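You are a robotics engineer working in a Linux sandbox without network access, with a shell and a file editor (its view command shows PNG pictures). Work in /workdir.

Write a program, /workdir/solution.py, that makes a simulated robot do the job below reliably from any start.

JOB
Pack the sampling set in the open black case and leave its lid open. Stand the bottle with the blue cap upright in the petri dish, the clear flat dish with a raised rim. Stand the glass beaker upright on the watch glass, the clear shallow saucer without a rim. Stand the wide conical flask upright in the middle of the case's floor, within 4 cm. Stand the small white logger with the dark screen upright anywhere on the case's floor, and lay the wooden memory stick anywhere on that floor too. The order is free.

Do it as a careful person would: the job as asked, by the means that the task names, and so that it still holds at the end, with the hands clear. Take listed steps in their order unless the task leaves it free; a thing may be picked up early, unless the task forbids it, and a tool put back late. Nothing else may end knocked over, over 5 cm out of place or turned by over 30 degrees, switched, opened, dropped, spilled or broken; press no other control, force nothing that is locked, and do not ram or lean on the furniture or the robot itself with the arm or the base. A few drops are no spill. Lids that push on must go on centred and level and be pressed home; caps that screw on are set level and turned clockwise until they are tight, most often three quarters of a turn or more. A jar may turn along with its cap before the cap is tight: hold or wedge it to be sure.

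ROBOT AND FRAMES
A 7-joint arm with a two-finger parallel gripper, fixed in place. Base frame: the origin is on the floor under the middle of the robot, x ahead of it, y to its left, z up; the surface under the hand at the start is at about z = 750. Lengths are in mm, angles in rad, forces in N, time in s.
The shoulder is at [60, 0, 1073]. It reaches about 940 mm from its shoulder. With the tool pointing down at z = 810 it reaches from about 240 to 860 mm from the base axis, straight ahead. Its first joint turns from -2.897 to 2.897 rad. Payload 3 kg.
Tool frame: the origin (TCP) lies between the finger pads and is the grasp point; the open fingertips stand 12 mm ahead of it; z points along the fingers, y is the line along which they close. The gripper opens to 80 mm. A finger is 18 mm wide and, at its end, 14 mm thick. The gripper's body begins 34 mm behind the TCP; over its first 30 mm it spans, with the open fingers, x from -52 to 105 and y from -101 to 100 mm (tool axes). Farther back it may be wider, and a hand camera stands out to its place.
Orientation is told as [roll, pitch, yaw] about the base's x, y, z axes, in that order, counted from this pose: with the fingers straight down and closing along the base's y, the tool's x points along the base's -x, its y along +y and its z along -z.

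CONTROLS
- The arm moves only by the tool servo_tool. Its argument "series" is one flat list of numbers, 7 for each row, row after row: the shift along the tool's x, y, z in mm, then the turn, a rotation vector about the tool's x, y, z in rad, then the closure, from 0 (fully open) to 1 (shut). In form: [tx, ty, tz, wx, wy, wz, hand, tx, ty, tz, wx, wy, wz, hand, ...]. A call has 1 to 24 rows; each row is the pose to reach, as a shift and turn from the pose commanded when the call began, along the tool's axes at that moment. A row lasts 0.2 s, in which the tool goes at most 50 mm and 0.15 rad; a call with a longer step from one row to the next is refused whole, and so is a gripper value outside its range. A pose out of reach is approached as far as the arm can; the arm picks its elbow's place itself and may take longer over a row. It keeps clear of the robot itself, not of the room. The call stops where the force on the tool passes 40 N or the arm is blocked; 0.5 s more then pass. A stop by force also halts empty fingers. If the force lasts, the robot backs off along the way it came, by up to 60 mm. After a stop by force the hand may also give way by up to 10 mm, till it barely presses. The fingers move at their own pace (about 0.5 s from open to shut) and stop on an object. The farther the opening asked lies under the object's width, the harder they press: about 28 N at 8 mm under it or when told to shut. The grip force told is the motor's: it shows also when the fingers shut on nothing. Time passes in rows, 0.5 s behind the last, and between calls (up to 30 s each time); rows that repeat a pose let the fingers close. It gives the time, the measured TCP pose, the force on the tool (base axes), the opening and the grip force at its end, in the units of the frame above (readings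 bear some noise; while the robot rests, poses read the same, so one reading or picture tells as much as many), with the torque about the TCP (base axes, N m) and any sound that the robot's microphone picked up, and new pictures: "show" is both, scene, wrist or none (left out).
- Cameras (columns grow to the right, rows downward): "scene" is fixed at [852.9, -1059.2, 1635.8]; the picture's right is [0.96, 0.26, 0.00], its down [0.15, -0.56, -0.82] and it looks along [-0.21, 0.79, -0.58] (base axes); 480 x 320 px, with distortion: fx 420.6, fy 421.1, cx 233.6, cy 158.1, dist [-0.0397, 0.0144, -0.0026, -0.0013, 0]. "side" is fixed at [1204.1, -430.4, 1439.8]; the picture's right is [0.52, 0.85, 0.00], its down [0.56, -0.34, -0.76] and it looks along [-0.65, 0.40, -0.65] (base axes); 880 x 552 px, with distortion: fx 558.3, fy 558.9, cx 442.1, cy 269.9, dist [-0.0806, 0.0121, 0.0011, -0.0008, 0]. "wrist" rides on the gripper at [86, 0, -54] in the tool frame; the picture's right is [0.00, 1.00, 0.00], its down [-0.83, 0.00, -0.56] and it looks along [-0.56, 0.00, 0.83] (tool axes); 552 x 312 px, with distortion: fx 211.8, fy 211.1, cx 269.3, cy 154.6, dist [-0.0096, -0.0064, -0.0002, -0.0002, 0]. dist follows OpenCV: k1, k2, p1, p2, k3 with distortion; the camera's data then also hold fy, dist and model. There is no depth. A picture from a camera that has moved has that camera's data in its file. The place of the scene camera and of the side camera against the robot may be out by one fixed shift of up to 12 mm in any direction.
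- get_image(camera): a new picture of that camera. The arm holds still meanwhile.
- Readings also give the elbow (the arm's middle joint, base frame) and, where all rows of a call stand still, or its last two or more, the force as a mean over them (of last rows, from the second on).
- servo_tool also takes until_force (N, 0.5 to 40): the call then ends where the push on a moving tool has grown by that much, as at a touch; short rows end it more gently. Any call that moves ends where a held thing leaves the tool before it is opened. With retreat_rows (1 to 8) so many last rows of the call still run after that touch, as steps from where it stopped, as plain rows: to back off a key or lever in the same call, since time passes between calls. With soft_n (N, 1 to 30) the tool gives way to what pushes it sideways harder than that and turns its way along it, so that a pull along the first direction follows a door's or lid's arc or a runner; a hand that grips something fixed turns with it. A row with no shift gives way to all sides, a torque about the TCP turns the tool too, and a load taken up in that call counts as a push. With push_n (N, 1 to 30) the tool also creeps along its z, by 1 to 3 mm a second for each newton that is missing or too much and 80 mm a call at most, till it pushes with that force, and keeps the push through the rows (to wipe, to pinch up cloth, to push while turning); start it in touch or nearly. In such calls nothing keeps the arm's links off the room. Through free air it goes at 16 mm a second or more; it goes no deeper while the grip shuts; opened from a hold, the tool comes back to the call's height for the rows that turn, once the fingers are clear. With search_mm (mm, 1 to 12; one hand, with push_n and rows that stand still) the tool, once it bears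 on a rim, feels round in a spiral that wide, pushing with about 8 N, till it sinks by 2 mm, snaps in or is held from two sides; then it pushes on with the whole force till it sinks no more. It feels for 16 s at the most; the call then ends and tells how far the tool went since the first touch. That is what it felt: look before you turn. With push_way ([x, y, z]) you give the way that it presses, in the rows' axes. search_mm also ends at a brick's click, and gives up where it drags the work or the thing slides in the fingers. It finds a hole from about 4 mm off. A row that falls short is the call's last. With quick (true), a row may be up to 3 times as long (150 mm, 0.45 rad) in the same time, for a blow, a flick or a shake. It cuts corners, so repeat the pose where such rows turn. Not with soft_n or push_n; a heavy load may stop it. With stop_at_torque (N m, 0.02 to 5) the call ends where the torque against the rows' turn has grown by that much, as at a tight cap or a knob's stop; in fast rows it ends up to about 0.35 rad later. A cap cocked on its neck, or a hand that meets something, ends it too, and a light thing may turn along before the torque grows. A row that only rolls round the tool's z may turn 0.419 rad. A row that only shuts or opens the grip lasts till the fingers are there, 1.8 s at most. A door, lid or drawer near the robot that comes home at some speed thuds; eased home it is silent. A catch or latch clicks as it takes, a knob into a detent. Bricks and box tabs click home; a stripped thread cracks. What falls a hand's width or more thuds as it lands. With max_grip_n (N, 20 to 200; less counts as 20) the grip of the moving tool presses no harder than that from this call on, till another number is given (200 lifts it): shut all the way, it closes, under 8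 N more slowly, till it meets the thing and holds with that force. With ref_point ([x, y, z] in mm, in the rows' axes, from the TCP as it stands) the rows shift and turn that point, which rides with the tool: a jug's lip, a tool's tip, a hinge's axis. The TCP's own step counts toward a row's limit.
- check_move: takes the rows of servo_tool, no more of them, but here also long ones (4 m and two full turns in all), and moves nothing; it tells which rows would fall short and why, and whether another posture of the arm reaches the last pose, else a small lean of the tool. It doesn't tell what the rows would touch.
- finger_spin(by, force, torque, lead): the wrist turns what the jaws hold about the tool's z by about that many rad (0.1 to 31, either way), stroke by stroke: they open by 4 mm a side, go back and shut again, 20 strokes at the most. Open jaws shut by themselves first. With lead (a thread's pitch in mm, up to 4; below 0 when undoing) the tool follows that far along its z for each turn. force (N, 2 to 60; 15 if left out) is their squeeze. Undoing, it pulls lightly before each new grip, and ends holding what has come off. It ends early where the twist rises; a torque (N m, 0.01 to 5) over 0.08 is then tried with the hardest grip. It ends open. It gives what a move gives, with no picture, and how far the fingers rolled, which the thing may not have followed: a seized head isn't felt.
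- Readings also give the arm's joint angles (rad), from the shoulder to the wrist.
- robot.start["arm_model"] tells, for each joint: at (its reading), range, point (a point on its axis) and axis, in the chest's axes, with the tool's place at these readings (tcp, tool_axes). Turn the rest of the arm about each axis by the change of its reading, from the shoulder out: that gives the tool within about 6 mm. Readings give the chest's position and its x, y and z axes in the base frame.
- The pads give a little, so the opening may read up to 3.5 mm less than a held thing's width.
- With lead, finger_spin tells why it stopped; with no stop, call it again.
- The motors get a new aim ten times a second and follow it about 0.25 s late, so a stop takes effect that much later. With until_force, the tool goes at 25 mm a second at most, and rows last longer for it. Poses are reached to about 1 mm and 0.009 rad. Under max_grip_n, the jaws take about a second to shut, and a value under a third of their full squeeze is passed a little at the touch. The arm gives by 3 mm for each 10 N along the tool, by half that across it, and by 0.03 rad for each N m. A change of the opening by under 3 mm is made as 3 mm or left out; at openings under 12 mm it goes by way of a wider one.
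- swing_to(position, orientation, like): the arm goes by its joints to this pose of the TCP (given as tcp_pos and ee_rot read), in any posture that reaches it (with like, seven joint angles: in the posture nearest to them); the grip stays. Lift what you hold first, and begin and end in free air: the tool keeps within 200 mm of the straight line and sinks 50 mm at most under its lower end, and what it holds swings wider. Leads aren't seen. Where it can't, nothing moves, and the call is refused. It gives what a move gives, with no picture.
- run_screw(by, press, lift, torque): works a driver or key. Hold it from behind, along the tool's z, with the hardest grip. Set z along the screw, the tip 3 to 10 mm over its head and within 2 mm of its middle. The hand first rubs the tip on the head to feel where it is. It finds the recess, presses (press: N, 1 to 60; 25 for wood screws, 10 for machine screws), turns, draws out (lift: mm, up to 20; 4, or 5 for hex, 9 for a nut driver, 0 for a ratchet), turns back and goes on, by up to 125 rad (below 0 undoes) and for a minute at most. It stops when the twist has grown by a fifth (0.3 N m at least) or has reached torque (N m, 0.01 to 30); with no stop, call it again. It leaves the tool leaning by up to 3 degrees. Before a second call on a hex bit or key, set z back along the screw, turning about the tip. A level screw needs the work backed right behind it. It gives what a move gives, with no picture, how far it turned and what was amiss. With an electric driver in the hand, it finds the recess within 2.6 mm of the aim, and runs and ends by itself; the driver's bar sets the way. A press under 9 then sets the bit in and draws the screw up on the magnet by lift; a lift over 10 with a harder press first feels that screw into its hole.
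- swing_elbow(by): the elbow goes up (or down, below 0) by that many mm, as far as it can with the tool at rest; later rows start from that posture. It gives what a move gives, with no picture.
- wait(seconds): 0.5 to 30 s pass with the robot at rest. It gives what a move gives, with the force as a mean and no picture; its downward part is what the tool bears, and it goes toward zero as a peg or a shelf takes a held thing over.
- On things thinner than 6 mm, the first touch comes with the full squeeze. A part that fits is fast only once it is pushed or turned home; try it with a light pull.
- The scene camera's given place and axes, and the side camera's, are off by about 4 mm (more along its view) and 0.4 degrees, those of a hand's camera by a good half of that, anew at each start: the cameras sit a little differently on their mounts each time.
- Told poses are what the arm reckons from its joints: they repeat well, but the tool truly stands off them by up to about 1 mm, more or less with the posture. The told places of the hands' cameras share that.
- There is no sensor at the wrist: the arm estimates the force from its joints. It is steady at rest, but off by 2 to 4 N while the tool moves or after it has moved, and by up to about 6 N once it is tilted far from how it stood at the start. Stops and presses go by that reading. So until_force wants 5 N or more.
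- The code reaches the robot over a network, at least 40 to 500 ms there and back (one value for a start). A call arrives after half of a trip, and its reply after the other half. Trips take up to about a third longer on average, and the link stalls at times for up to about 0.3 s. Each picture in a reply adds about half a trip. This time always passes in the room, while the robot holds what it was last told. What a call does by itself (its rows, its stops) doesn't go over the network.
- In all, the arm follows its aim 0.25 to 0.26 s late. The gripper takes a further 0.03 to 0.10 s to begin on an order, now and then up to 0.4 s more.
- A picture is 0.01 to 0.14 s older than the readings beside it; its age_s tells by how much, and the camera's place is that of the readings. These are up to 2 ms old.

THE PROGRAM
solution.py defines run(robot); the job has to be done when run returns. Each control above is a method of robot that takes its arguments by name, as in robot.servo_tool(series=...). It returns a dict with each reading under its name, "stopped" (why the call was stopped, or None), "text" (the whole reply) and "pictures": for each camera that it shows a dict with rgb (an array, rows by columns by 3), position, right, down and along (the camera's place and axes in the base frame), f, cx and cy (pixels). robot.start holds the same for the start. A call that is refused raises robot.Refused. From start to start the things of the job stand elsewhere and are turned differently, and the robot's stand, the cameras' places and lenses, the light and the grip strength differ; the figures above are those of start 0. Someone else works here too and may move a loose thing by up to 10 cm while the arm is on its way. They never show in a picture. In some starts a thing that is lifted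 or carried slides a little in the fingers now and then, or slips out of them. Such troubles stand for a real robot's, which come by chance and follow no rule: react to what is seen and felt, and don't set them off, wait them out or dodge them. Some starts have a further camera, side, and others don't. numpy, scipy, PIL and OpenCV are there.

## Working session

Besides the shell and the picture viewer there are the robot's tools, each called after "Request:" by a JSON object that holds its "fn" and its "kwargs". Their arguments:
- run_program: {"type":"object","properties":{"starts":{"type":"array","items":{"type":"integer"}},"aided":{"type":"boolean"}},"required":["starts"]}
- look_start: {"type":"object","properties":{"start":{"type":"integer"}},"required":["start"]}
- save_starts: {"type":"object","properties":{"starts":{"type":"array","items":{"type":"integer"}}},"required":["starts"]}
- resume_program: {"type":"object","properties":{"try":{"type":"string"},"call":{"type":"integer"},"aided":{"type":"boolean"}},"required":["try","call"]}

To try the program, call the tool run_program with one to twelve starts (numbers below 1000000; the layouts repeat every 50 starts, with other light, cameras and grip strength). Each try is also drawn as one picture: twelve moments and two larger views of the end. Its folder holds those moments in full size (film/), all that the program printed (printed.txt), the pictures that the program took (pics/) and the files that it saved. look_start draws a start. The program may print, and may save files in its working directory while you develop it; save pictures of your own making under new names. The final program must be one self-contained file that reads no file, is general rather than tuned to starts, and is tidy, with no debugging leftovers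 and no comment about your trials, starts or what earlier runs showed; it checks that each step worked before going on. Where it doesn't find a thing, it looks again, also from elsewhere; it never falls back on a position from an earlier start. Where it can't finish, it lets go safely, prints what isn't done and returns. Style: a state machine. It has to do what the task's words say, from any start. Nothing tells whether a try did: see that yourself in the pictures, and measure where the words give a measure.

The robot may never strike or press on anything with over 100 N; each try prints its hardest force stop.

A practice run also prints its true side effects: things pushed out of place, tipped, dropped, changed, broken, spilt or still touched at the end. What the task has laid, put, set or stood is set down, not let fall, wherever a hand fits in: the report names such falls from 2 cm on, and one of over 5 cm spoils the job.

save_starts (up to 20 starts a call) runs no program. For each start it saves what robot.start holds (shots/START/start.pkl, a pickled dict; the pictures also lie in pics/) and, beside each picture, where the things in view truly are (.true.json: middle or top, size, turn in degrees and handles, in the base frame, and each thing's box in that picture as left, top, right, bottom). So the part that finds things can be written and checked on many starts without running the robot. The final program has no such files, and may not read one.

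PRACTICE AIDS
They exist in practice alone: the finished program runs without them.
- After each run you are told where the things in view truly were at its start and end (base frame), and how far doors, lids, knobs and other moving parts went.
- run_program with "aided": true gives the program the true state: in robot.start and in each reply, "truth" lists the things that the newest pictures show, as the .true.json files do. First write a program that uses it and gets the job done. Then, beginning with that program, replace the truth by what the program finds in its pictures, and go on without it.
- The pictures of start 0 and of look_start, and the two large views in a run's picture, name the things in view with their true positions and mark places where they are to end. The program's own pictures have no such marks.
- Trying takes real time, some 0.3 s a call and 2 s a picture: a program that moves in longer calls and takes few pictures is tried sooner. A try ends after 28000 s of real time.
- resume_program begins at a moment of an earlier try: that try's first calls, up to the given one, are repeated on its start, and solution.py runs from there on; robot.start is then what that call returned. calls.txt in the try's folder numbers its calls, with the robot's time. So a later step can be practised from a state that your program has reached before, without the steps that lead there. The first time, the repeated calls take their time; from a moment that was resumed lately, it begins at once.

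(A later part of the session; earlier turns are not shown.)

```bash
cd /workdir && cat src/j_job.py
```

```text
# ---------------------------------------------------------------- the job

MOST_SETBACKS = 6
SQUEEZE = 11.0


class Packer:
    """The job as a state machine: each state is a method that returns the next one, or None at the end."""

    def __init__(self, robot):
        self.arm, self.world = Arm(robot), World()
        self.scout = Scout(self.arm, self.world)
        self.setbacks, self.unreviewed, self.second_round = Counter(), set(), False
        self.kind = self.move = self.path = self.berth = self.box_home = None

    def run(self):
        state = self.survey
        while state:
            try:
                state = state()
            except Exception as error:
                print(f"The step '{state.__name__}' failed: {error!r}")
                state = self.finish if state == self.give_up else self.give_up

    def survey(self):
        """Find the furniture and the things to pack."""
        if not self.scout.find_furniture():
            return self.finish
        self.scout.find_vessels()
        self.scout.find_small_things()
        self.world.unseen = []
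        return self.inspect_case

    def inspect_case(self):
        """Find the dishes, and see whether the black box leaves room for the vessels."""
        self.arm.jaws(FULL_OPENING)
        self.scout.find_in_case()
        if not box_in_the_way(self.world) or self.setbacks[BOX] >= 2:
            return self.choose
        if not self.setbacks[BOX]:
            self.box_home = self.world.spots[BOX].copy()
        self.kind = BOX
        self.setbacks[BOX] += 1
        if not Footprint(self.world.box).on_side:
            return self.push_box
        self.move = plan_box_shift(self.world, self.box_home, self.arm.joints, self.arm.opening)
        return self.approach if self.move else self.choose

    def push_box(self):
        """Push the flat box a little off the middle with shut fingers."""
        arm, plan = self.arm, plan_box_push(self.world, self.box_home, self.arm.joints)
        if not plan:
            return self.choose
        swings, (over, _, before, pushed) = plan
        arm.jaws(0)
        if arm.swing(swings):
            if arm.slide((before, 6), until_force=8):
                arm.slide((pushed, 3), until_force=7)
            arm.slide((before, 10), (over, 12))
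        return self.inspect_case

    def choose(self):
        """Take up the first thing that is still to be packed and can be."""
        world, hand = self.world, (self.arm.joints, self.arm.opening)
        world.returning.clear()
        for kind in world.unpacked():
            self.kind = kind
            if self.setbacks[kind] > MOST_SETBACKS:
                continue
            if kind not in world.spots:
                return self.search
            if not world.has_berth(kind):
                continue
            if kind is BEAKER and not self.scout.spout_known:
                return self.examine
            self.move = plan_picking(world, kind, *hand) or plan_freeing(world, kind, *hand)
            if self.move:
                return self.approach
        return self.review

    def search(self):
        """Look all over for a thing that hasn't been found."""
        self.setbacks[self.kind] += 1 if self.scout.find_anywhere(self.kind) else MOST_SETBACKS + 1
        if self.world.in_place(self.kind):
            self.world.packed.add(self.kind)
        return self.choose

    def examine(self):
        """Find the beaker's spout, since the open fingers only fit beside it."""
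        return self.choose if self.scout.find_spout() else self.relocate

    def approach(self):
        """Bring the open hand before the thing, seeing on the way that it is still there."""
        arm, kind = self.arm, self.kind
        arm.jaws(max(arm.asked, self.move.grip.opening))
        demands = (0.2, 5) if self.setbacks[kind] else (0.3, 4)
        if not arm.swing(self.move.swings) or (kind is not BOX and not self.scout.confirm(kind, arm.view(), *demands)):
            return self.relocate
        arm.jaws(self.move.grip.opening)
        stance = stance_at(self.world.spots[kind], self.move.held)
        if arm.slide((backed_off(stance, 32), 5), until_force=8) and (kind is BOX or self.scout.shows(kind, arm.view(), 0.15, 6)):
            return self.grasp
        arm.slide((backed_off(stance, APPROACH), 12))
        return self.relocate

    def relocate(self):
        """Look for a thing that may not be where it was thought to be."""
        world, kind = self.world, self.kind
        if kind is BOX:
            return self.inspect_case
        self.setbacks[kind] += 1
        if not self.scout.find_again(kind, world.spots[kind]):
            del world.spots[kind]
        elif world.in_place(kind):
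            world.packed.add(kind)
        return self.choose

    def grasp(self):
        """Close the hand on the thing and lift it."""
        arm, stance = self.arm, stance_at(self.world.spots[self.kind], self.move.held)
        arm.slide((stance, 5), until_force=7)
        if np.linalg.norm(arm.tool[:3, 3] - stance[:3]) < 3:
            arm.jaws(self.move.grip.width - SQUEEZE)
            if self.holding() and arm.slide((shifted(stance, LIFT * UP), 8)) and self.holding():
                return self.try_hold
        return self.release

    def try_hold(self):
        """See how the lifted thing sits in the hand; if it has slid far, stand it down to take it anew."""
        if self.kind is not BOX and self.note_slide(self.arm.view()) > 8 and self.setbacks[self.kind] < MOST_SETBACKS - 2:
            self.touch_down(stance_at(self.world.spots[self.kind], self.move.held))
            return self.release
        return self.carry if self.move.shift is None else self.shift

    def shift(self):
        """Take the thing a short way and stand it down again."""
        *track, low = self.move.shift
        self.arm.slide(*[(stance, 5) for stance in track], until_force=10)
        self.touch_down(low)
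        return self.release

    def release(self):
        """Let go of a thing that isn't packed yet."""
        if self.holding():
            self.world.spots[self.kind][:2] = self.held_frame()[:2, 3]
        self.let_go()
        return self.relocate

    def carry(self):
        """Swing the thing over its berth."""
        plan = plan_placing(self.world, self.kind, self.move.held, self.move.grip, self.arm.joints)
        if not plan:
            return self.turn_back
        swings, self.path, self.berth = plan
        arrived = self.arm.swing(swings)
        if not self.holding():
            return self.recover
        return self.aim if arrived else self.retry

    def aim(self):
        """See that the thing hasn't slid in the hand and that its dish is still below."""
        view, dish = self.arm.view(), DISH_FOR.get(self.kind)
        slid = self.note_slide(view)
        gone = dish and self.scout.finds_elsewhere(dish, [view], placed(self.kind.solids, self.held_frame()))
        return self.retry if slid or gone else self.set_down

    def set_down(self):
        """Lower the thing till it touches, and let go if that is on its berth."""
        arm, low = self.arm, self.path[SET_STEP]
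        arm.slide(*[(stance, 5) for stance in self.path[1:4]], until_force=7)
        self.touch_down(low)
        if not self.holding():
            return self.recover
        if arm.tool[2, 3] > low[2] + 8 and not self.world.returning:
            self.note_slide(arm.view())
            if self.held_frame()[2, 3] > self.berth[2] + 8:
                arm.slide((self.path[0], 8))
                return self.retry
        self.world.spots[self.kind] = np.append(self.held_frame()[:2, 3], self.berth[2:])
        self.world.fallen.discard(self.kind)
        self.scout.evidence[self.kind] = []
        self.let_go()
        self.unreviewed = {*PACKING_ORDER, *SEAT}
        return self.check

    def retry(self):
        """Go for the berth again with what is known now, unless that has failed too often."""
        self.setbacks[self.kind] += 1
        return self.turn_back if self.setbacks[self.kind] > MOST_SETBACKS + 3 * len(self.world.returning) else self.carry

    def turn_back(self):
        """Take a thing that can't be packed back to where it stood, or else stand it straight down."""
        if not self.world.returning:
            self.world.returning.add(self.kind)
            self.setbacks[self.kind] += 2
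            return self.carry
        self.stand_down()
        return self.release

    def check(self):
        """See that the thing stands where it should."""
        if self.scout.confirm(self.kind, self.arm.view(), 0.25, 6) and self.world.in_place(self.kind):
            self.world.packed.add(self.kind)
            return self.choose
        return self.relocate

    def recover(self):
        """Look for a thing that has slipped out of the hand."""
        self.world.fallen.add(self.kind)
        below = Chart(self.held_frame()[:2, 3], 0, 1)
        self.world.spots[self.kind] = np.append(below.points(self.world.ground(below)), 0)
        self.arm.jaws(FULL_OPENING)
        return self.relocate

    def review(self):
        """Look the case over from above, and see to any packed thing that doesn't show in its place."""
        world, scout = self.world, self.scout
        doubtful, dishes = self.unreviewed & world.packed, self.unreviewed & set(SEAT) & set(world.spots)
        self.arm.jaws(FULL_OPENING)
        views = []
        for views in scout.tour(world.case, CASE_STOPS, 2) if doubtful else ():
            doubtful = {kind for kind in doubtful if not any(scout.confirm(kind, view, 0.3, 4) for view in views[::-1])}
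            if not doubtful:
                break
        for dish in dishes if views else ():
            scout.finds_elsewhere(dish, views)
        self.unreviewed = doubtful | {kind for kind in world.packed if not world.in_place(kind)}
        if not self.unreviewed:
            return self.finish if not world.unpacked() or self.second_round else self.start_over
        self.kind = self.unreviewed.pop()
        world.packed.remove(self.kind)
        return self.relocate

    def start_over(self):
        """Give whatever is still unpacked a few more goes, with a fresh look at its dish."""
        self.second_round = True
        for kind in self.world.unpacked():
            self.setbacks[kind] = min(self.setbacks[kind], MOST_SETBACKS - 3)
        dishes = [dish for kind, dish in DISH_FOR.items() if kind in self.world.unpacked()]
        if dishes:
            self.scout.find_dishes_again(dishes)
        return self.choose

    def give_up(self):
        """Stand down whatever is held."""
        if self.move and self.holding():
            self.stand_down()
            self.let_go()
        return self.finish

    def finish(self):
        left = [kind.name for kind in self.world.unpacked()]
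        print("Not done: " + ", ".join(left) if left else "All five things are packed.")

    def holding(self):
        return self.arm.asked < self.move.grip.width and abs(self.arm.opening - self.move.grip.width) < 6

    def held_frame(self):
        return self.arm.aim @ inverse(stance_pose(self.move.held))

    def note_slide(self, view):
        """How far the picture shows the held thing to have slid, which is allowed for from here on."""
        frame = self.held_frame()
        slide = slide_in_hand(self.kind, frame, self.arm.aim, view)
        self.move = self.move._replace(held=shifted(self.move.held, -slide @ frame[:3, :3]))
        return np.linalg.norm(slide)

    def touch_down(self, low):
        """Lower what is held till it meets its support, which should be at that stance."""
        over = shifted(low, min(5, self.arm.aim[2, 3] - low[2]) * UP)
        self.arm.slide((over, 3), (shifted(low, -14 * UP), 1), until_force=5)

    def stand_down(self):
        self.arm.slide((moved(self.arm.aim, (BENCH_Z - 40 - self.held_frame()[2, 3]) * UP), 4), until_force=7)

    def let_go(self):
        self.arm.jaws(self.move.grip.opening)
        self.arm.slide((backed_off(self.arm.stance, APPROACH), 12))


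def run(robot):
    Packer(robot).run()
```

```bash
cd /workdir && cat src/h_robot.py && cat x/dev.py
```

```text
# ---------------------------------------------------------------- driving the robot

class Arm:
    """The robot's controls, with the last readings and the pose and opening last asked for."""

    def __init__(self, robot):
        self.robot, self.reading = robot, robot.start
        self.aim, self.asked = self.tool, FULL_OPENING
        self.mount = camera_mount(robot.start["pictures"]["wrist"], self.joints, self.tool, self.opening)

    @property
    def joints(self):
        return np.array(self.reading["joint angles"])

    @property
    def opening(self):
        return self.reading["opening"]

    @property
    def tool(self):
        return pose(Rotation.from_euler("xyz", self.reading["ee_rot"]).as_matrix() @ TOOL_DOWN, self.reading["tcp_pos"])

    @property
    def stance(self):
        return stance_of(self.aim)

    def note(self, reply, aim):
        """Take in a move's reply; true if the tool got where it was sent."""
        self.reading = reply
        arrived = not reply["stopped"] and np.linalg.norm(self.tool[:3, 3] - aim[:3, 3]) < 5
        self.aim = aim if arrived else self.tool
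        return arrived

    def swing(self, postures):
        """Go by the joints through the postures; false if that was cut short."""
        for joints in postures:
            goal = tool_pose(joints)
            angles = Rotation.from_matrix(goal[:3, :3] @ TOOL_DOWN).as_euler("xyz")
            try:
                arrived = self.note(self.robot.swing_to(position=goal[:3, 3].tolist(), orientation=angles.tolist(),
                                                        like=joints.tolist()), goal)
            except self.robot.Refused:
                arrived = self.slide(*[(tool, 25) for tool in tool_pose(segment(self.joints, joints, 9)[1:])])
            if not arrived or np.abs(self.joints - joints).max() > 0.5:
                return False
        return True

    def slide(self, *legs, **options):
        """Go straight through legs of (stance or pose, mm a row); false if that was cut short."""
        poses = [self.aim]
        for goal, pace in legs:
            goal = stance_pose(goal) if goal.ndim == 1 else goal
            way = inverse(poses[-1]) @ goal
            count = int(max(np.linalg.norm(way[:3, 3]) / pace, np.linalg.norm(rotvec(way[:3, :3])) / 0.08) + 0.999)
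            first = poses[-1]
            poses += [between(first, goal, (k + 1) / count) for k in range(count)]
        poses = poses[1:] or poses
        for chunk in range(0, len(poses), 24):
            steps = inverse(self.aim) @ np.array(poses[chunk:chunk + 24])
            closure = np.full(len(steps), 1 - self.asked / FULL_OPENING)
            series = np.column_stack([steps[:, :3, 3], rotvec(steps[:, :3, :3]), closure])
            if not self.note(self.robot.servo_tool(series=series.ravel().tolist(), **options), self.aim @ steps[-1]):
                return False
        return True

    def jaws(self, opening):
        if opening != self.asked:
            self.asked = opening
            self.slide()

    def views_in(self, reply):
        return [View(picture, self.joints, self.opening, self.tool @ self.mount if camera == "wrist" else None)
                for camera, picture in reply["pictures"].items()]

    def view(self):
        return self.views_in(self.robot.get_image(camera="wrist"))[0]
import pickle,time,traceback
NAMES={'water bottle':BOTTLE,'lab beaker':BEAKER,'conical flask':FLASK,'room logger':LOGGER,'wooden memory stick':STICK,'petri dish':PETRI,'watch glass':WATCH_GLASS,'white memory stick':WHITE_STICK}
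TN={v:k for k,v in NAMES.items()}
class Rec:
    def __init__(self,robot):
        self.r=robot;self.start=robot.start;self.Refused=robot.Refused;self.log=[('start',{},robot.start,'')];self.T={};self.tag='';self.f=open('log.txt','w');self.cur=None;self.notes=[];self.up(robot.start)
    def up(self,r):
        for t in r.get('truth',[]):
            n=t['name']+(' body' if t['name']=='tool case' and 'top' not in t else '');o=self.T.get(n);c=lambda t:np.array(t.get('centre',t.get('top')))
            if o and 'lot tag' not in n and 'cap' not in n and 'vial' not in n and 'key' not in n and (np.abs(c(o)-c(t)).max()>3 or abs(o.get('tilt',0)-t.get('tilt',0))>3) and not(n==self.cur and self.tag.split()[0] in('grasp','carry','set_down','check','try_hold','aim','shift')):
                self.say('  MOVED',n,c(o),c(t),t.get('tilt'));(self.tag[-3:]=='box' and 'box' in n) or self.notes.append(f'moved {n} {np.linalg.norm(c(o)-c(t)):.0f} t{t.get("tilt")} @{self.tag}')
            self.T[n]=t
    def say(self,*a): print(*a,file=self.f,flush=True)
    def __getattr__(self,n):
        def call(**k):
            try: r=getattr(self.r,n)(**k)
            except self.Refused as e: self.say('REFUSED',n,e,self.log[-1][2].get('joint angles'),np.round(k.get('like',0),3).tolist());self.notes.append('refused');raise
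            self.log.append((n,k,r,self.tag))
            if 'time' in r:
                st=r['stopped'] or ''
                if st and 'as much as was asked' not in st: self.notes.append(f'stop@{self.tag}:{st[:60]}')
                self.say('   ',len(self.log)-1,n[:5],round(r['time']),r['tcp_pos'],r['force'],r['opening'],r['finger_force'],st[:100],[l[:90] for l in r['text'].split('\n') if l.split(':')[0] not in ('time','tcp_pos','ee_rot','force','wrist_torque','opening','finger_force','joint angles','elbow','chest position','chest axes','mean force',"joints allow a turn about the tool's z of") and not l.startswith('stopped') and l] or '')
            else:
                t=[t for t in r.get('truth',[]) if t['name']==self.cur]
                self.say('   ',len(self.log)-1,'pic',*([t[0]['centre'],t[0]['foot_top_z'],t[0]['yaw'],t[0]['tilt']] if t else []))
            self.up(r)
            return r
        return call
def err(R,kind,frame):
    t=R.T.get(TN.get(kind))
    if not t: return '?'
    e=frame[:2,3]-t['centre'][:2];y=np.degrees(yaw_of(frame))-t['yaw']
    return f'e{e} z{frame[2,3]-t["foot_top_z"][0]:.0f}'+(f' y{(y+180)%360-180:.0f}' if kind in(LOGGER,STICK,WHITE_STICK) else '')
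def spy(R):
    kind_of={k.looks:k for k in NAMES.values()}
    search,confirm,box,pick,fw,fc=Looks.search,Scout.confirm,find_box,plan_picking,find_workstation,find_case
    def s(self,views,*a,**k):
        t0=time.time();f,g=search(self,views,*a,**k);kd=kind_of.get(self);R.say('  search',kd and kd.name,len(views),f'{g:.2f}',err(R,kd,f),f'{time.time()-t0:.1f}s');return f,g
    def c(self,kind,view,*a):
        known=spot_frame(self.world.spots[kind]);f,g=kind.looks.refit(known,[view],self.world.blinds());ok=confirm(self,kind,view,*a)
        R.say('  confirm',kind.name,ok,f'{g:.2f} shift {np.linalg.norm((f-known)[:3,3]):.1f}','single',err(R,kind,f),'now',err(R,kind,spot_frame(self.world.spots[kind])),f'spout {(np.degrees(self.world.spots[kind][3])-R.T.get(TN[kind],{}).get("yaw",0))%360-180:.0f}' if kind is BEAKER else '');return ok
    fs=Scout.find_spout
    def sp(self):
        r=fs(self);e=(np.degrees(self.world.spots[BEAKER][3])-R.T[TN[BEAKER]]['yaw'])%360-180;R.say('  spout',r,round(e))
        if r and abs(e)>20: R.notes.append(f'spout{e:.0f}')
        return r
    Scout.find_spout=sp
    sh,sl,fe=Scout.shows,slide_in_hand,Scout.finds_elsewhere
    def shows(self,kind,view,least,leeway):
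        ok=sh(self,kind,view,least,leeway)
        if least<0.2:
            known=spot_frame(self.world.spots[kind]);f,g=kind.looks.refit(known,[view],self.world.blinds());R.say('  shows',kind.name,ok,f'{g:.2f} shift {np.linalg.norm((f-known)[:3,3]):.1f}')
        return ok
    def slide(kind,frame,tool,view):
        r=sl(kind,frame,tool,view);t=R.T[TN[kind]];true=np.array([*t['centre'][:2],t['foot_top_z'][0]])-frame[:3,3];R.say('  slide',r,'true',true,t['tilt'])
        if r.any() or np.linalg.norm(true)>5: R.notes.append(f'slide@{R.tag} {r} true{true}')
        return r
    def elsewhere(self,dish,*a):
        r=fe(self,dish,*a)
        if r: R.notes.append(f'elsewhere {dish.name} @{R.tag} {err(R,dish,spot_frame(self.world.spots[dish]))}')
        return r
    Scout.shows,Scout.finds_elsewhere=shows,elsewhere;globals().update(slide_in_hand=slide)
    def b(*a):
        r=box(*a);R.say('  box',f'{r[1]:.2f}',r[0] and r[0][0].frame[:3,3],[(t['centre'],t['yaw'],t['tilt']) for n,t in R.T.items() if 'box' in n]);return r
    def p(w,k,*a):
        t0=time.time();r=pick(w,k,*a);R.say('  plan',k.name,r and f'w{r[0].width} tilt{np.degrees(r[1][4]):.0f} n{len(r[2])}',f'{time.time()-t0:.0f}s')
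        if not r and 'noplan '+k.name[:6] not in R.notes: R.notes.append('noplan '+k.name[:6])
        return r
    def w(*a): r=fw(*a);R.say('  ws',r[0][:2,3],f'{np.degrees(yaw_of(r[0])):.1f} {r[1]:.2f}');return r
    def cs(*a): r=fc(*a);R.say('  case',r[0][:2,3],f'{np.degrees(yaw_of(r[0])):.1f} {r[1]:.2f}',R.T.get('tool case'));return r
    Looks.search,Scout.confirm=s,c;globals().update(find_box=b,plan_picking=p,find_workstation=w,find_case=cs)
def verdict(R):
    T=R.T;out=[]
    try:
        t=T['tool case'];c=t.get('centre',t.get('top'));C=flat_pose(c[0],c[1],750,np.radians(t['yaw']))
        for k in PACKING_ORDER:
            t=T[TN[k]];p=apply(inverse(C),[t['centre']])[0];z=t['foot_top_z'][0]
            d=np.linalg.norm(np.array(t['centre'][:2])-T[TN[DISH_FOR[k]]]['centre'][:2]) if k in DISH_FOR else np.hypot(*p[:2])
            ok=(t['tilt']<5 or k is STICK) and (d<9 if k in DISH_FOR else abs(z-754)<2 and (d<40 if k is FLASK else abs(p[0])<130 and abs(p[1])<110))
            out.append(f'{k.name[:3]}'+(f'{d:.0f}' if k not in(STICK,LOGGER) else '')+('' if ok else f'!BAD(z{z:.0f},t{t["tilt"]})'))
    except KeyError as e: out.append(f'no truth {e}')
    return ' '.join(out)
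def run(robot):
    np.set_printoptions(suppress=True,precision=1,linewidth=250)
    R=Rec(robot);spy(R);t0=time.time();states=[];worlds=[]
    try:
        P=Packer(R);state=P.survey
        while state:
            R.cur=TN.get(P.kind);R.tag=state.__name__+' '+(P.kind.name.split()[-1] if P.kind else '');R.say(R.tag)
            w=P.world;worlds.append(dict(tag=R.tag,n=len(R.log),ws=w.workstation,case=w.case,spots={k.name:v for k,v in w.spots.items()},packed=[k.name for k in w.packed],box=[(b.half,b.frame) for b in w.box],joints=P.arm.joints,opening=P.arm.opening,held=P.move and P.move.held,path=P.path))
            if state.__name__ not in('survey','inspect_case','choose','examine','approach','grasp','try_hold','aim','carry','set_down','check','review','finish'): R.notes.append(R.tag)
            state=state()
    except Exception: R.say(traceback.format_exc());R.notes.append('CRASH '+traceback.format_exc().split('\n')[-2])
    finally:
        pickle.dump(R.log,open('log.pkl','wb'));pickle.dump(worlds,open('worlds.pkl','wb'))
        R.say('SUMMARY',verdict(R),f'{time.time()-t0:.0f}s calls{len(R.log)}','; '.join(R.notes))
```

```bash
cd /workdir && for s in 208 224 230 232 234; do echo "== $s"; n=$(grep -n "held thing left" runs/015_start$s/log.txt | head -1 | cut -d: -f1); sed -n "$((n-13)),$((n+4))p" runs/015_start$s/log.txt | cut -c1-260; done
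```

```text
== 208
  confirm bottle True 0.59 shift 1.1 single e[-0.3 -0.3] z0 now e[-0. -0.] z0 
    93 servo 186 [418.6, 45.3, 941.5] [0.0, 3.0, 1.0] 76.0 0.0  
    94 servo 188 [408.2, 50.3, 910.2] [-0.6, 2.2, -0.6] 76.0 0.0  
    95 pic [399.0, 56.0, 818.0] [750.0, 886.0] -84.0 0
  shows bottle True 0.57 shift 0.5
grasp bottle
    96 servo 191 [398.8, 55.8, 880.5] [0.6, 4.2, 1.7] 76.0 0.0  
    97 servo 192 [398.9, 55.9, 880.6] [0.8, 5.1, 1.9] 46.3 26.7  
    98 servo 194 [398.9, 55.4, 905.0] [1.0, 3.5, -4.0] 46.3 27.2  
try_hold bottle
    99 pic [399.0, 56.0, 842.0] [774.0, 911.0] -84.0 0
  slide [ 0. -0.  0.] true [ 0.  0. -1.] 0
carry bottle
    100 swing 196 [409.4, 59.3, 1016.9] [0.6, 3.5, 1.8] 36.0 0.1 the held thing left the tool; the commanded pose is now the measured one 
  MOVED 10 mm spanner [740. 224. 842.] [744. 224. 842.] 91
recover bottle
    101 servo 198 [409.1, 59.1, 1014.4] [0.5, 2.8, -0.2] 79.6 0.0  ['heard: thud, thud, thud']
  MOVED water bottle [435. 142. 799.] [ 78. 337.  35.] 90
== 224
  confirm bottle True 0.63 shift 1.9 single e[ 0.6 -0.4] z0 now e[0.6 0.1] z0 
    89 servo 177 [190.0, -286.9, 941.0] [1.0, -1.0, -1.1] 76.0 0.2  
    90 servo 179 [188.1, -276.0, 909.9] [1.9, -0.6, -0.8] 76.0 0.1  
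    91 pic [185.0, -266.0, 818.0] [750.0, 886.0] -3.0 0
  shows bottle True 0.60 shift 0.7
grasp bottle
    92 servo 182 [185.4, -266.3, 880.3] [1.1, -0.2, -0.7] 76.0 0.1  
    93 servo 184 [185.1, -266.2, 880.2] [0.4, -0.2, -0.9] 45.6 42.1  
    94 servo 185 [185.7, -265.8, 905.3] [1.2, -0.9, -5.8] 45.6 41.4  
try_hold bottle
    95 pic [186.0, -266.0, 843.0] [775.0, 911.0] -3.0 0
  slide [-0.  0. -0.] true [ 0.4 -0.1 -0. ] 0
carry bottle
    96 swing 188 [192.7, -275.7, 991.2] [-0.1, 0.8, 1.9] 35.9 0.0 the held thing left the tool; the commanded pose is now the measured one 
recover bottle
    97 servo 190 [192.6, -276.5, 989.4] [1.3, -0.8, -1.6] 80.0 0.1  
relocate bottle
    98 swing 193 [195.4, -250.9, 990.2] [1.9, 0.0, -0.8] 80.0 0.0  
== 230
    48 pic [686.0, 667.0, 884.0] [846.0, 922.0] 12.0 0
  confirm logger True 0.71 shift 0.5 single e[ 2.5 -1.6] z0 y0 now e[ 2.2 -1.7] z0 y-0 
    49 servo 90 [646.9, 656.7, 923.6] [0.6, -1.8, -3.0] 59.8 0.1  
    50 pic [686.0, 667.0, 884.0] [846.0, 922.0] 12.0 0
  shows logger True 0.69 shift 1.2
grasp logger
    51 servo 92 [671.4, 661.7, 904.1] [1.1, -1.3, -3.8] 59.8 0.1  
    52 servo 93 [671.4, 661.5, 904.0] [0.9, -1.2, -3.2] 27.7 37.4  
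    53 servo 94 [671.6, 661.4, 930.0] [0.5, -2.3, -4.5] 27.7 37.2  
try_hold logger
    54 pic [686.0, 666.0, 909.0] [871.0, 948.0] 12.0 0
  slide [-0. -0.  0.] true [-2.2  0.7 -0. ] 0
carry logger
    55 swing 96 [671.7, 661.8, 1037.9] [0.8, -1.6, -3.5] 17.0 0.1 the held thing left the tool; the commanded pose is now the measured one ['heard: click, click, click, click']
recover logger
    56 servo 98 [671.6, 661.9, 1037.8] [0.7, -1.6, -3.8] 80.0 0.1  
relocate logger
    57 swing 100 [587.1, 664.7, 1046.8] [0.4, -2.3, -3.4] 80.0 0.0  
== 232
  confirm flask True 0.55 shift 1.4 single e[0.2 1. ] z0 now e[-0.1  0.4] z0 
    111 servo 191 [16.0, -365.6, 938.9] [-1.2, 1.3, -1.6] 69.8 0.2  
    112 servo 193 [18.8, -356.8, 907.0] [0.1, 1.0, -0.7] 69.8 0.1  
    113 pic [21.0, -349.0, 822.0] [750.0, 895.0] -10.0 0
  shows flask True 0.51 shift 1.1
grasp flask
    114 servo 196 [21.1, -348.5, 876.4] [-2.3, 0.8, -1.5] 69.8 0.1  
    115 servo 196 [21.1, -348.3, 876.3] [-2.0, 0.6, -1.5] 36.3 37.1  
    116 servo 198 [20.5, -347.9, 900.6] [-0.3, 1.2, -3.6] 36.3 36.9  
try_hold flask
    117 pic [20.0, -348.0, 848.0] [775.0, 921.0] -10.0 0
  slide [ 0.  0. -0.] true [-0.9  0.6 -0. ] 0
carry flask
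    118 swing 200 [24.2, -354.1, 1043.4] [-1.8, 2.9, -3.3] 23.9 0.0 the held thing left the tool; the commanded pose is now the measured one 
recover flask
    119 servo 202 [25.3, -354.5, 1042.5] [-1.4, 1.1, -2.2] 79.7 0.1  
  MOVED conical flask [ 130. -372.  800.] [ 315. -335.  780.] 99
relocate flask
== 234
    69 pic [399.0, -122.0, 797.0] [750.0, 845.0] -135.0 0
  confirm beaker True 0.45 shift 0.8 single e[-1.1 -1.1] z0 now e[-1.  -0.6] z0 spout 0
    70 servo 112 [397.7, -131.1, 862.3] [-0.1, -0.1, 0.2] 80.0 0.0  
    71 pic [399.0, -122.0, 797.0] [750.0, 845.0] -135.0 0
  shows beaker True 0.53 shift 0.4
grasp beaker
    72 servo 115 [397.6, -122.4, 832.3] [-0.7, 0.9, 0.5] 80.0 0.0  
    73 servo 116 [397.6, -122.4, 832.4] [-0.8, 1.0, 0.6] 68.2 30.3  
    74 servo 117 [398.4, -123.0, 856.6] [-1.0, 0.6, -1.1] 68.2 29.7  
try_hold beaker
    75 pic [399.0, -122.0, 822.0] [774.0, 869.0] -135.0 0
  slide [ 0. -0.  0.] true [ 1.   0.6 -1. ] 0
carry beaker
    76 swing 119 [410.4, -121.6, 976.1] [1.6, 1.1, -0.3] 57.7 0.1 the held thing left the tool; the commanded pose is now the measured one 
recover beaker
    77 servo 120 [409.9, -121.4, 975.8] [0.4, 1.2, 0.7] 80.0 0.1  
  MOVED lab beaker [ 314. -115.  786.] [308.   6. 783.] 95
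relocate beaker
```

```bash
cd /workdir && cat src/f_plan.py src/g_world.py
```

```text
# ---------------------------------------------------------------- planning moves

TRUNK = [Cone(-400, 130, 105, 105, pose(at=SHOULDER)), Block((-260, -190, 0), (190, 190, 745))]
HAND_CORNERS = np.vstack([balls(grid([0], [-76, 76], [-98, -60]), 30), PALM_BALLS[-3:-2]])
ARM_SLACK = 8.0
SAFE_LEVEL = BENCH_Z + 175
POSTURE_SEEDS = np.vstack([grid([0, 0.6, -0.6, 1.2, -1.2], [1]), grid([0, 0.7, -0.7], [-1])])
LONGEST_SWING = np.array([1.0, 0.9, 1.0, 0.9, 1.4, 1.2, 2.0])


def straight(*stances, count=5):
    """Evenly spaced stances along the lines through the given ones, without the first."""
    share = np.linspace(0, 1, count + 1)[1:, None]
    return np.concatenate([a[..., None, :] + share * (b - a)[..., None, :]
                           for a, b in zip(stances, stances[1:])], -2)


def crowding(gap, least):
    """The cost of coming that close to something; below the least gap it is endless."""
    return np.where(gap < least, np.inf, 10 / np.maximum(gap + 2, 1))


def best_of(costs, count):
    order = np.argsort(costs)[:count]
    return order[np.isfinite(costs[order])]


class Space:
    """The room as it stands for a hand with some opening, and with a thing held by some stance."""

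    def __init__(self, solids, opening, kind=None, held=None):
        self.solids, self.cover, self.upright = list(solids), hand_balls(opening), None
        if kind is not None:
            thing = inverse(stance_pose(held))
            self.cover = np.vstack([self.cover, balls(apply(thing, kind.cover[:, :3]), kind.cover[:, 3])])
            self.upright = thing[:3, 2]

    def tool_gap(self, tools):
        return clearance(apply(tools, self.cover[:, :3]), self.cover[:, 3], self.solids + TRUNK)

    def hand_gap(self, stances):
        return self.tool_gap(stance_pose(stances))

    def arm_gap(self, frames):
        """How far the arm stays from the room and from its own hand."""
        corners = apply(inverse(frames[..., 4, :, :]) @ frames[..., 7, :, :], HAND_CORNERS[:, :3])
        forearm = ARM_BALLS[4]
        apart = np.linalg.norm(corners[..., None, :] - forearm[:, :3], axis=-1) - HAND_CORNERS[:, 3:] - forearm[:, 3]
        return np.minimum(clearance(*arm_balls(frames), self.solids, 40 + ARM_SLACK) - ARM_SLACK, apart.min((-1, -2)) + 10)

    def gap(self, joints):
        frames = link_frames(joints)
        return np.minimum(self.arm_gap(frames), self.tool_gap(frames[..., 7, :, :]))

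    def arm_cost(self, joints):
        """The cost of postures, for nearness to the room, to the joints' limits and to a straight or flipped wrist."""
        slack = np.minimum(joints - JOINT_LOW, JOINT_HIGH - joints).min(-1)
        return (crowding(self.arm_gap(link_frames(joints)), 2) + 0.04 / (slack + 0.03)
                + 0.03 / (np.abs(joints[..., 5]) + 0.02) + 0.5 * (joints[..., 5] < 0) + 0.1 * np.abs(joints[..., 2]))

    def posture_cost(self, stances):
        """The cost of the most natural posture that reaches each stance; endless if there is none."""
        cost = np.full(len(stances), np.inf)
        goals = stance_pose(stances)
        near = np.linalg.norm(goals[:, :3, 3] - 207 * goals[:, :3, 2] - SHOULDER, axis=1) < 805
        for seed in POSTURE_SEEDS:
            todo = np.flatnonzero(near & np.isinf(cost))
            if len(todo):
                joints, reached = natural_joints(goals[todo], *seed)
                cost[todo[reached]] = self.arm_cost(joints[reached])
        return cost

    def follow(self, joints, paths):
        """The postures in which the arm ends these paths of stances, and the worst cost on the way."""
        joints = np.array(np.broadcast_to(joints, (len(paths), 7)))
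        cost = np.zeros(len(paths))
        for k in range(paths.shape[1]):
            alive = np.flatnonzero(np.isfinite(cost))
            if len(alive):
                after, reached = solve_joints(stance_pose(paths[alive, k]), joints[alive], 8)
                smooth = np.abs(after - joints[alive]).max(1) < 0.4
                joints[alive] = after
                cost[alive] = np.where(reached & smooth, np.maximum(cost[alive], self.arm_cost(after)), np.inf)
        return joints, cost

    def entries(self, paths, costs, tightest=0):
        """Postures from which the arm can follow the paths: each one's path, joints and cost."""
        index = np.tile(np.arange(len(paths)), len(POSTURE_SEEDS))
        joints, reached = natural_joints(stance_pose(paths[index, tightest]), *np.repeat(POSTURE_SEEDS, len(paths), 0).T)
        index, joints = index[reached], joints[reached]
        first, before = self.follow(joints, paths[index, tightest::-1])
        after = self.follow(joints, paths[index, tightest:])[1]
        cost = costs[index] + np.maximum(before, after)
        keep = best_of(cost, 40)
        return index[keep], first[keep], cost[keep]

    def righted(self, tools):
        """The tool poses, turned as little as it takes to hold any load upright."""
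        if self.upright is None:
            return tools
        lean = tools[:, :3, :3] @ self.upright
        axis = np.cross(lean, UP)
        axis *= (np.arccos(np.clip(lean[:, 2], -1, 1)) / (np.linalg.norm(axis, axis=1) + 1e-9))[:, None]
        return pose(from_rotvec(axis) @ tools[:, :3, :3], tools[:, :3, 3])

    def stations(self, joints, goals, count, spread, random):
        """Free postures strewn about the ways from the joints to the goals, any load upright."""
        share = np.clip(random.uniform(-0.25, 1.25, (count, 1)), 0, 1)
        seeds = joints + share * (goals[random.integers(len(goals), size=count)] - joints)
        size = spread * random.uniform(0.1, 1, (count, 1))
        seeds = np.clip(seeds + size * random.normal(0, 0.15, (count, 7)) * LONGEST_SWING, JOINT_LOW, JOINT_HIGH)
        tools = tool_pose(seeds)
        inward = (tools[:, :3, 3] - SHOULDER) * (1, 1, 0) * random.uniform(-0.1, 0.3, (count, 1))
        shift = random.normal(0, 50, (count, 3)) + random.uniform(0, 280, (count, 1)) * UP - inward
        ends = np.tile(np.vstack([joints, goals]), (3, 1))
        rises = np.repeat([60, 110, 170], len(ends) // 3)[:, None] * UP
        tools = np.vstack([moved(tools, size * shift), moved(tool_pose(ends), rises)])
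        found = solve_joints(self.righted(tools), np.vstack([seeds, ends]), 8)[0]
        for _ in range(3):
            found = solve_joints(self.righted(tool_pose(found)), found, 2)[0]
        tools = tool_pose(found)
        return found[(np.abs(self.righted(tools) - tools).max((1, 2)) < 0.03) & (self.gap(found) > 20)]

    def swing_cost(self, a, b, gap_a, gap_b):
        """The cost of going by the joints from postures a to b, whose own gaps are given."""
        share = np.linspace(0, 1, 17)[1:-1, None]
        frames = link_frames(a[:, None] + share * (b - a)[:, None])
        tools, ends = frames[..., 7, :, :], tool_pose(np.stack([a, b], 1))[..., :3, 3]
        gap = np.minimum(self.arm_gap(frames), self.tool_gap(tools))
        away = np.linalg.norm(tools[..., None, :3, 3] - ends[:, None], axis=-1)
        least = np.minimum(18, (np.stack([gap_a, gap_b], 1)[:, None] - 2 + 0.1 * away).min(-1))
        bad = (ends[..., 2].min(1) - tools[..., 2, 3].min(1) > 35) | (away.sum(-1).max(1) > away[:, 0].sum(-1) + 90)
        if self.upright is not None:
            bad |= (tools[..., 2, :3] @ self.upright).min(1) < np.cos(0.17)
        return np.where(bad, np.inf, 3 * (crowding(gap, least) - crowding(40, 0)).mean(1))

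    def skimming(self, nodes):
        """For each pair of postures, the cost of travelling low over the bench between them."""
        tools = tool_pose(nodes)
        low = SAFE_LEVEL - (apply(tools, self.cover[:, :3])[..., 2] - self.cover[:, 3]).min(1)
        depth = np.mean([np.maximum(share * low[:, None] + (1 - share) * low, 0) for share in (0.1, 0.3, 0.5, 0.7, 0.9)], 0)
        return depth * np.linalg.norm(tools[:, None, :2, 3] - tools[:, :2, 3], axis=-1) / 4000

    def route(self, joints, goals, costs):
        """The postures through which the arm swings to the most worthwhile goal, and its index; or None."""
        random = np.random.default_rng(0)
        for count, spread in ((130, 1.0), (260, 1.6), (500, 2.0), (900, 1.4)) if len(goals) else ():
            likely = goals[best_of(costs + 0.4 * np.abs((goals - joints) / LONGEST_SWING).max(1), int(8 * spread))]
            way = self.search(np.vstack([joints, goals, self.stations(joints, likely, count, spread, random)]), costs)
            if way:
                return way
        return None

    def search(self, nodes, costs):
        """The cheapest way from the first node to one of those behind it that have costs, trying few swings."""
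        gaps, goals = self.gap(nodes), np.arange(len(costs)) + 1
        apart = np.abs((nodes[:, None] - nodes) / LONGEST_SWING)
        hoped = np.where(apart.max(-1) < 1, 0.12 + 0.25 * np.linalg.norm(apart, axis=-1) ** 1.5, np.inf)
        hoped += self.skimming(nodes)
        tried, found = np.isinf(hoped) | np.eye(len(nodes), dtype=bool), None
        for batch in (15, 30, 60, 120, 200, 300, 400, 500, 600, 700, 800):
            before = dijkstra(hoped, indices=0)
            after = (dijkstra(hoped, indices=goals) + costs[:, None]).min(0)
            if np.isinf(after[0]) or (found and found[0] < after[0] + 0.1 + batch / 250):
                break
            through = np.where(tried, np.inf, before[:, None] + hoped + after)
            i, j = np.unravel_index(best_of(through.ravel(), batch), through.shape)
            if len(i):
                hoped[i, j] = hoped[j, i] = hoped[i, j] + self.swing_cost(nodes[i], nodes[j], gaps[i], gaps[j])
                tried[i, j] = tried[j, i] = True
            length, previous = dijkstra(np.where(tried, hoped, np.inf), indices=0, return_predecessors=True)
            for goal in best_of(length[goals] + costs, 1):
                way = [goals[goal]]
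                while previous[way[0]] > 0:
                    way.insert(0, previous[way[0]])
                found = length[goals[goal]] + costs[goal], nodes[way], goal
        return found and found[1:]


# ---------------------------------------------------------------- what is known of the room, and how to pack it

APPROACH, LIFT = 65.0, 25.0


class World:
    """The frames of the furniture, the spots (x, y, z, yaw) of the things, and what else is in the way."""

    def __init__(self):
        self.workstation = self.case = None
        self.spots, self.packed, self.returning, self.fallen = {}, set(), set(), set()
        self.box, self.unseen = [], [Block((-2000, -2000, BENCH_Z), (2000, 2000, SAFE_LEVEL))]

    def furniture(self):
        return ([BENCH] + placed(WORKSTATION, self.workstation)
                + placed(CASE_WALLS + [CASE_FLOOR, LID, LID_CATCH], self.case))

    def solids(self, without=()):
        found = self.furniture()
        for kind, spot in self.spots.items():
            if kind not in without:
                found += self.box if kind is BOX else placed(kind.solids, spot_frame(spot))
        return found + self.unseen

    def blinds(self):
        """The solids that may hide things from a camera."""
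        return placed([COMPUTER, MONITOR], self.workstation) + placed(CASE_WALLS + [LID], self.case) + self.box

    def ground(self, chart, dishes=True):
        """The level on which a thing would stand in each cell."""
        cells, level = chart.points(BENCH_Z + 10), np.full(chart.shape, BENCH_Z)
        tops = [(KEYBOARD.placed(self.workstation), 24), (COMPUTER.placed(self.workstation), COMPUTER_TOP),
                (CASE_BODY.placed(self.case), FLOOR_Z)]
        tops += [(dish.solids[0].placed(spot_frame(self.spots[dish])), FLOOR_Z + SEAT[dish])
                 for dish in SEAT if dishes and dish in self.spots]
        for solid, top in tops:
            level[solid.distance(cells) < 3] = BENCH_Z + top
        return level

    def in_case(self, points):
        return apply(inverse(self.case), points)

    def unpacked(self):
        return [kind for kind in PACKING_ORDER if kind not in self.packed]

    def has_berth(self, kind):
        return kind not in DISH_FOR or DISH_FOR[kind] in self.spots

    def in_place(self, kind):
        """Whether the thing is known to stand where the job wants it, and not just to have fallen there."""
        if kind not in self.spots or kind in self.fallen or not self.has_berth(kind):
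            return False
        spot = self.spots[kind]
        if kind in DISH_FOR:
            return np.linalg.norm(spot[:2] - self.spots[DISH_FOR[kind]][:2]) < 10
        x, y, z = self.in_case(spot[None, :3])[0]
        return abs(z - FLOOR_Z) < 2 and (np.hypot(x, y) < 38 if kind is FLASK else abs(x) < 130 and abs(y) < 110)

    def berths(self, kind):
        """Places on which the thing may be stood, and the cost of each."""
        if kind in self.returning:
            return self.spots[kind][None, :3], np.zeros(1)
        if kind in DISH_FOR:
            local = np.vstack([ring(off, SEAT[DISH_FOR[kind]], 2 * off + 1) for off in (0, 3, 6)])
            return self.spots[DISH_FOR[kind]][:3] + local, (local[:, :2] ** 2).sum(1) / 6
        if kind is FLASK:
            local = np.vstack([ring(off, FLOOR_Z, off // 2 + 1) for off in (0, 8, 16, 23, 29, 34)])
            return apply(self.case, local), (local[:, :2] ** 2).sum(1) / 800
        local = grid(np.arange(-112, 113, 16), np.arange(-96, 97, 16), [FLOOR_Z])
        return apply(self.case, local), np.zeros(len(local))

    def kept_free(self, kind):
        """The room that the things still to come will need."""
        solids = []
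        for other in (BOTTLE, BEAKER, FLASK):
            if other is not kind and other not in self.packed and self.has_berth(other):
                points, cost = self.berths(other)
                if other is FLASK:
                    around = above(self.solids(without=[FLASK, kind]), FLOOR_LEVEL)
                    cost = cost + crowding(clearance(points[:, None] + FLASK.cover[:, :3], FLASK.cover[:, 3], around), -50)
                solids.append(Cone(0, other.height, 44, 40, pose(at=points[np.argmin(cost)])))
        return solids


def pick_ways(world, kind, grip):
    """Paths from the air into the grip and up again with the thing, and their costs."""
    stances = stance_at(world.spots[kind], grip.stances)
    paths = np.concatenate([backed_off(stances[:, None], np.linspace(APPROACH, 0, 5)[:, None]),
                            straight(stances, shifted(stances, LIFT * UP), count=2)], 1)
    space = Space(world.solids(without=[kind]), grip.opening)
    beside = Space(above(space.solids, world.spots[kind][2]), grip.opening)
    cost = grip.cost + crowding(beside.hand_gap(paths).min(1), 1) + np.where(space.hand_gap(stances) < 0, np.inf, 0)
    if kind is BEAKER:
        cost += np.where(np.abs(np.sin(grip.stances[:, 3])) > 0.75, np.inf, 0)
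    return paths, cost


def place_ways(world, kind, held, opening):
    """Paths that lower a thing held by that stance onto a berth and back off, their costs and the thing's spots."""
    points, cost = world.berths(kind)
    pairs = grid(np.arange(len(points)), ALL_YAWS - held[3] + yaw_of(world.case))
    index = pairs[:, 0].astype(int)
    spots, cost = np.column_stack([points[index], pairs[:, 1]]), cost[index]
    without = [kind, DISH_FOR.get(kind)]
    beside, space = above(world.solids(without), FLOOR_LEVEL), Space(world.solids(without), opening)
    others, leeway = (beside, 5) if kind in DISH_FOR else (beside + world.kept_free(kind), 0)
    cost = cost + crowding(clearance(apply(spot_frame(spots), kind.cover[:, :3]), kind.cover[:, 3], others) + leeway, 1)
    stances = stance_at(spots, held)
    keep = best_of(cost, 900)
    cost[keep] += crowding(Space(beside, opening).hand_gap(stances[keep]), 2)
    keep = keep[best_of(cost[keep], 300)]
    keep = keep[best_of(cost[keep] + space.posture_cost(stances[keep]), 40)]
    spots, stances, cost = spots[keep], stances[keep], cost[keep]
    aside = np.zeros((len(spots), 3))
    if kind in DISH_FOR:
        aside = np.vstack([aside - 14 * world.case[:3, 1], aside])
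        spots, stances, cost = np.vstack([spots, spots]), np.vstack([stances, stances]), np.append(cost, cost + 2)
    down = straight(shifted(stances, 90 * UP + aside * 4 / 3), shifted(stances, 54 * UP + aside * 2 / 3),
                    shifted(stances, 18 * UP), stances, count=2)
    paths = np.concatenate([down, straight(stances, backed_off(stances, APPROACH), count=4)], 1)
    gap = Space(beside, opening, kind, held).hand_gap(down)
    cost += np.where((gap.min(1) < np.minimum(2, gap[:, -1] - 1)) | (space.hand_gap(paths).min(1) < 0), np.inf, 0)
    keep = best_of(cost, 40)
    return paths[keep], cost[keep], spots[keep]


GRIP_STEP, SET_STEP = 4, 5

# A grip, its stance in the thing's frame, the swings that lead to it, and the stances of a short shift if it is one.
Move = namedtuple("Move", "grip held swings shift")


def plan_placing(world, kind, held, grip, joints):
    """The swings that carry a held thing over its berth, the path from there and the thing's spot; or None."""
    paths, costs, spots = place_ways(world, kind, held, grip.opening)
    space = Space(world.solids(without=[kind]), grip.width, kind, held)
    index, postures, costs = space.entries(paths, costs, SET_STEP)
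    route = space.route(joints, postures, costs)
    return route and (route[0], paths[index[route[1]]], spots[index[route[1]]])


def plan_picking(world, kind, joints, opening):
    """The move that fetches the thing by the best grip by which it can then be packed; or None."""
    space, options, ranked = Space(world.solids(without=[kind]), opening), [], []
    for grip in kind.grips:
        paths, cost = pick_ways(world, kind, grip)
        keep = best_of(cost, 24)
        total = cost[keep] + space.posture_cost(paths[keep, GRIP_STEP])
        if np.isfinite(total).any():
            keep = keep[best_of(total, 14)]
            options.append((total.min(), grip, grip.stances[keep], paths[keep], cost[keep]))
    for least, grip, stances, paths, cost in sorted(options, key=lambda o: o[0]):
        if len(ranked) >= 4 and least + 1.2 > min(r[0] for r in ranked):
            break
        ways, placing, _ = place_ways(world, kind, stances[0], grip.opening)
        placing = space.entries(ways[:8], placing[:8], SET_STEP)[2]
        index, postures, cost = space.entries(paths, cost, GRIP_STEP)
        if len(placing) and len(cost):
            ranked.append((cost.min() + placing.min(), grip, stances[index], paths[index], postures, cost))
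    for _, grip, stances, paths, postures, cost in sorted(ranked, key=lambda r: r[0])[:6]:
        route = Space(world.solids(), max(opening, grip.opening)).route(joints, postures, cost)
        if route:
            swings, k = route
            if plan_placing(world, kind, stances[k], grip, space.follow(postures[k], paths[k, None])[0][0]):
                return Move(grip, stances[k], swings, None)
    return None


def plan_look(world, joints, mount, target, eye):
    """The swings that aim the hand's camera at the target from near the eye; or None."""
    space = Space(world.solids(), FULL_OPENING)
    offsets = np.random.default_rng(0).normal(0, 40, (25, 3)) * np.append(0, np.linspace(0.3, 1.6, 24))[:, None]
    eyes, costs = eye + offsets, np.linalg.norm(offsets, axis=1) / 67
    for solid in world.blinds():
        costs = costs + np.where(solid.hides(target, eyes), np.inf, 0)
    keep = best_of(costs, 25)
    along = target - eyes[keep]
    bearing, dip = np.arctan2(along[:, 1], along[:, 0]), np.arctan2(np.hypot(along[:, 0], along[:, 1]), along[:, 2])
    rolls = ALL_YAWS[::2]
    cameras = pose((turn(2, bearing) @ turn(1, dip))[:, None] @ turn(2, rolls), eyes[keep, None]).reshape(-1, 4, 4)
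    tools = cameras @ inverse(mount)
    costs = np.repeat(costs[keep], len(rolls)) + crowding(space.tool_gap(tools), 22) + 0.5 * (1 + tools[:, 2, 2])
    keep = best_of(costs, 300)
    postures, reached = natural_joints(tools[keep])
    costs = np.where(reached & (space.gap(postures) > 15), costs[keep] + space.arm_cost(postures), np.inf)
    keep = best_of(costs + 0.3 * np.abs((postures - joints) / LONGEST_SWING).max(1), 30)
    route = space.route(joints, postures[keep], costs[keep])
    return route and route[0]
```

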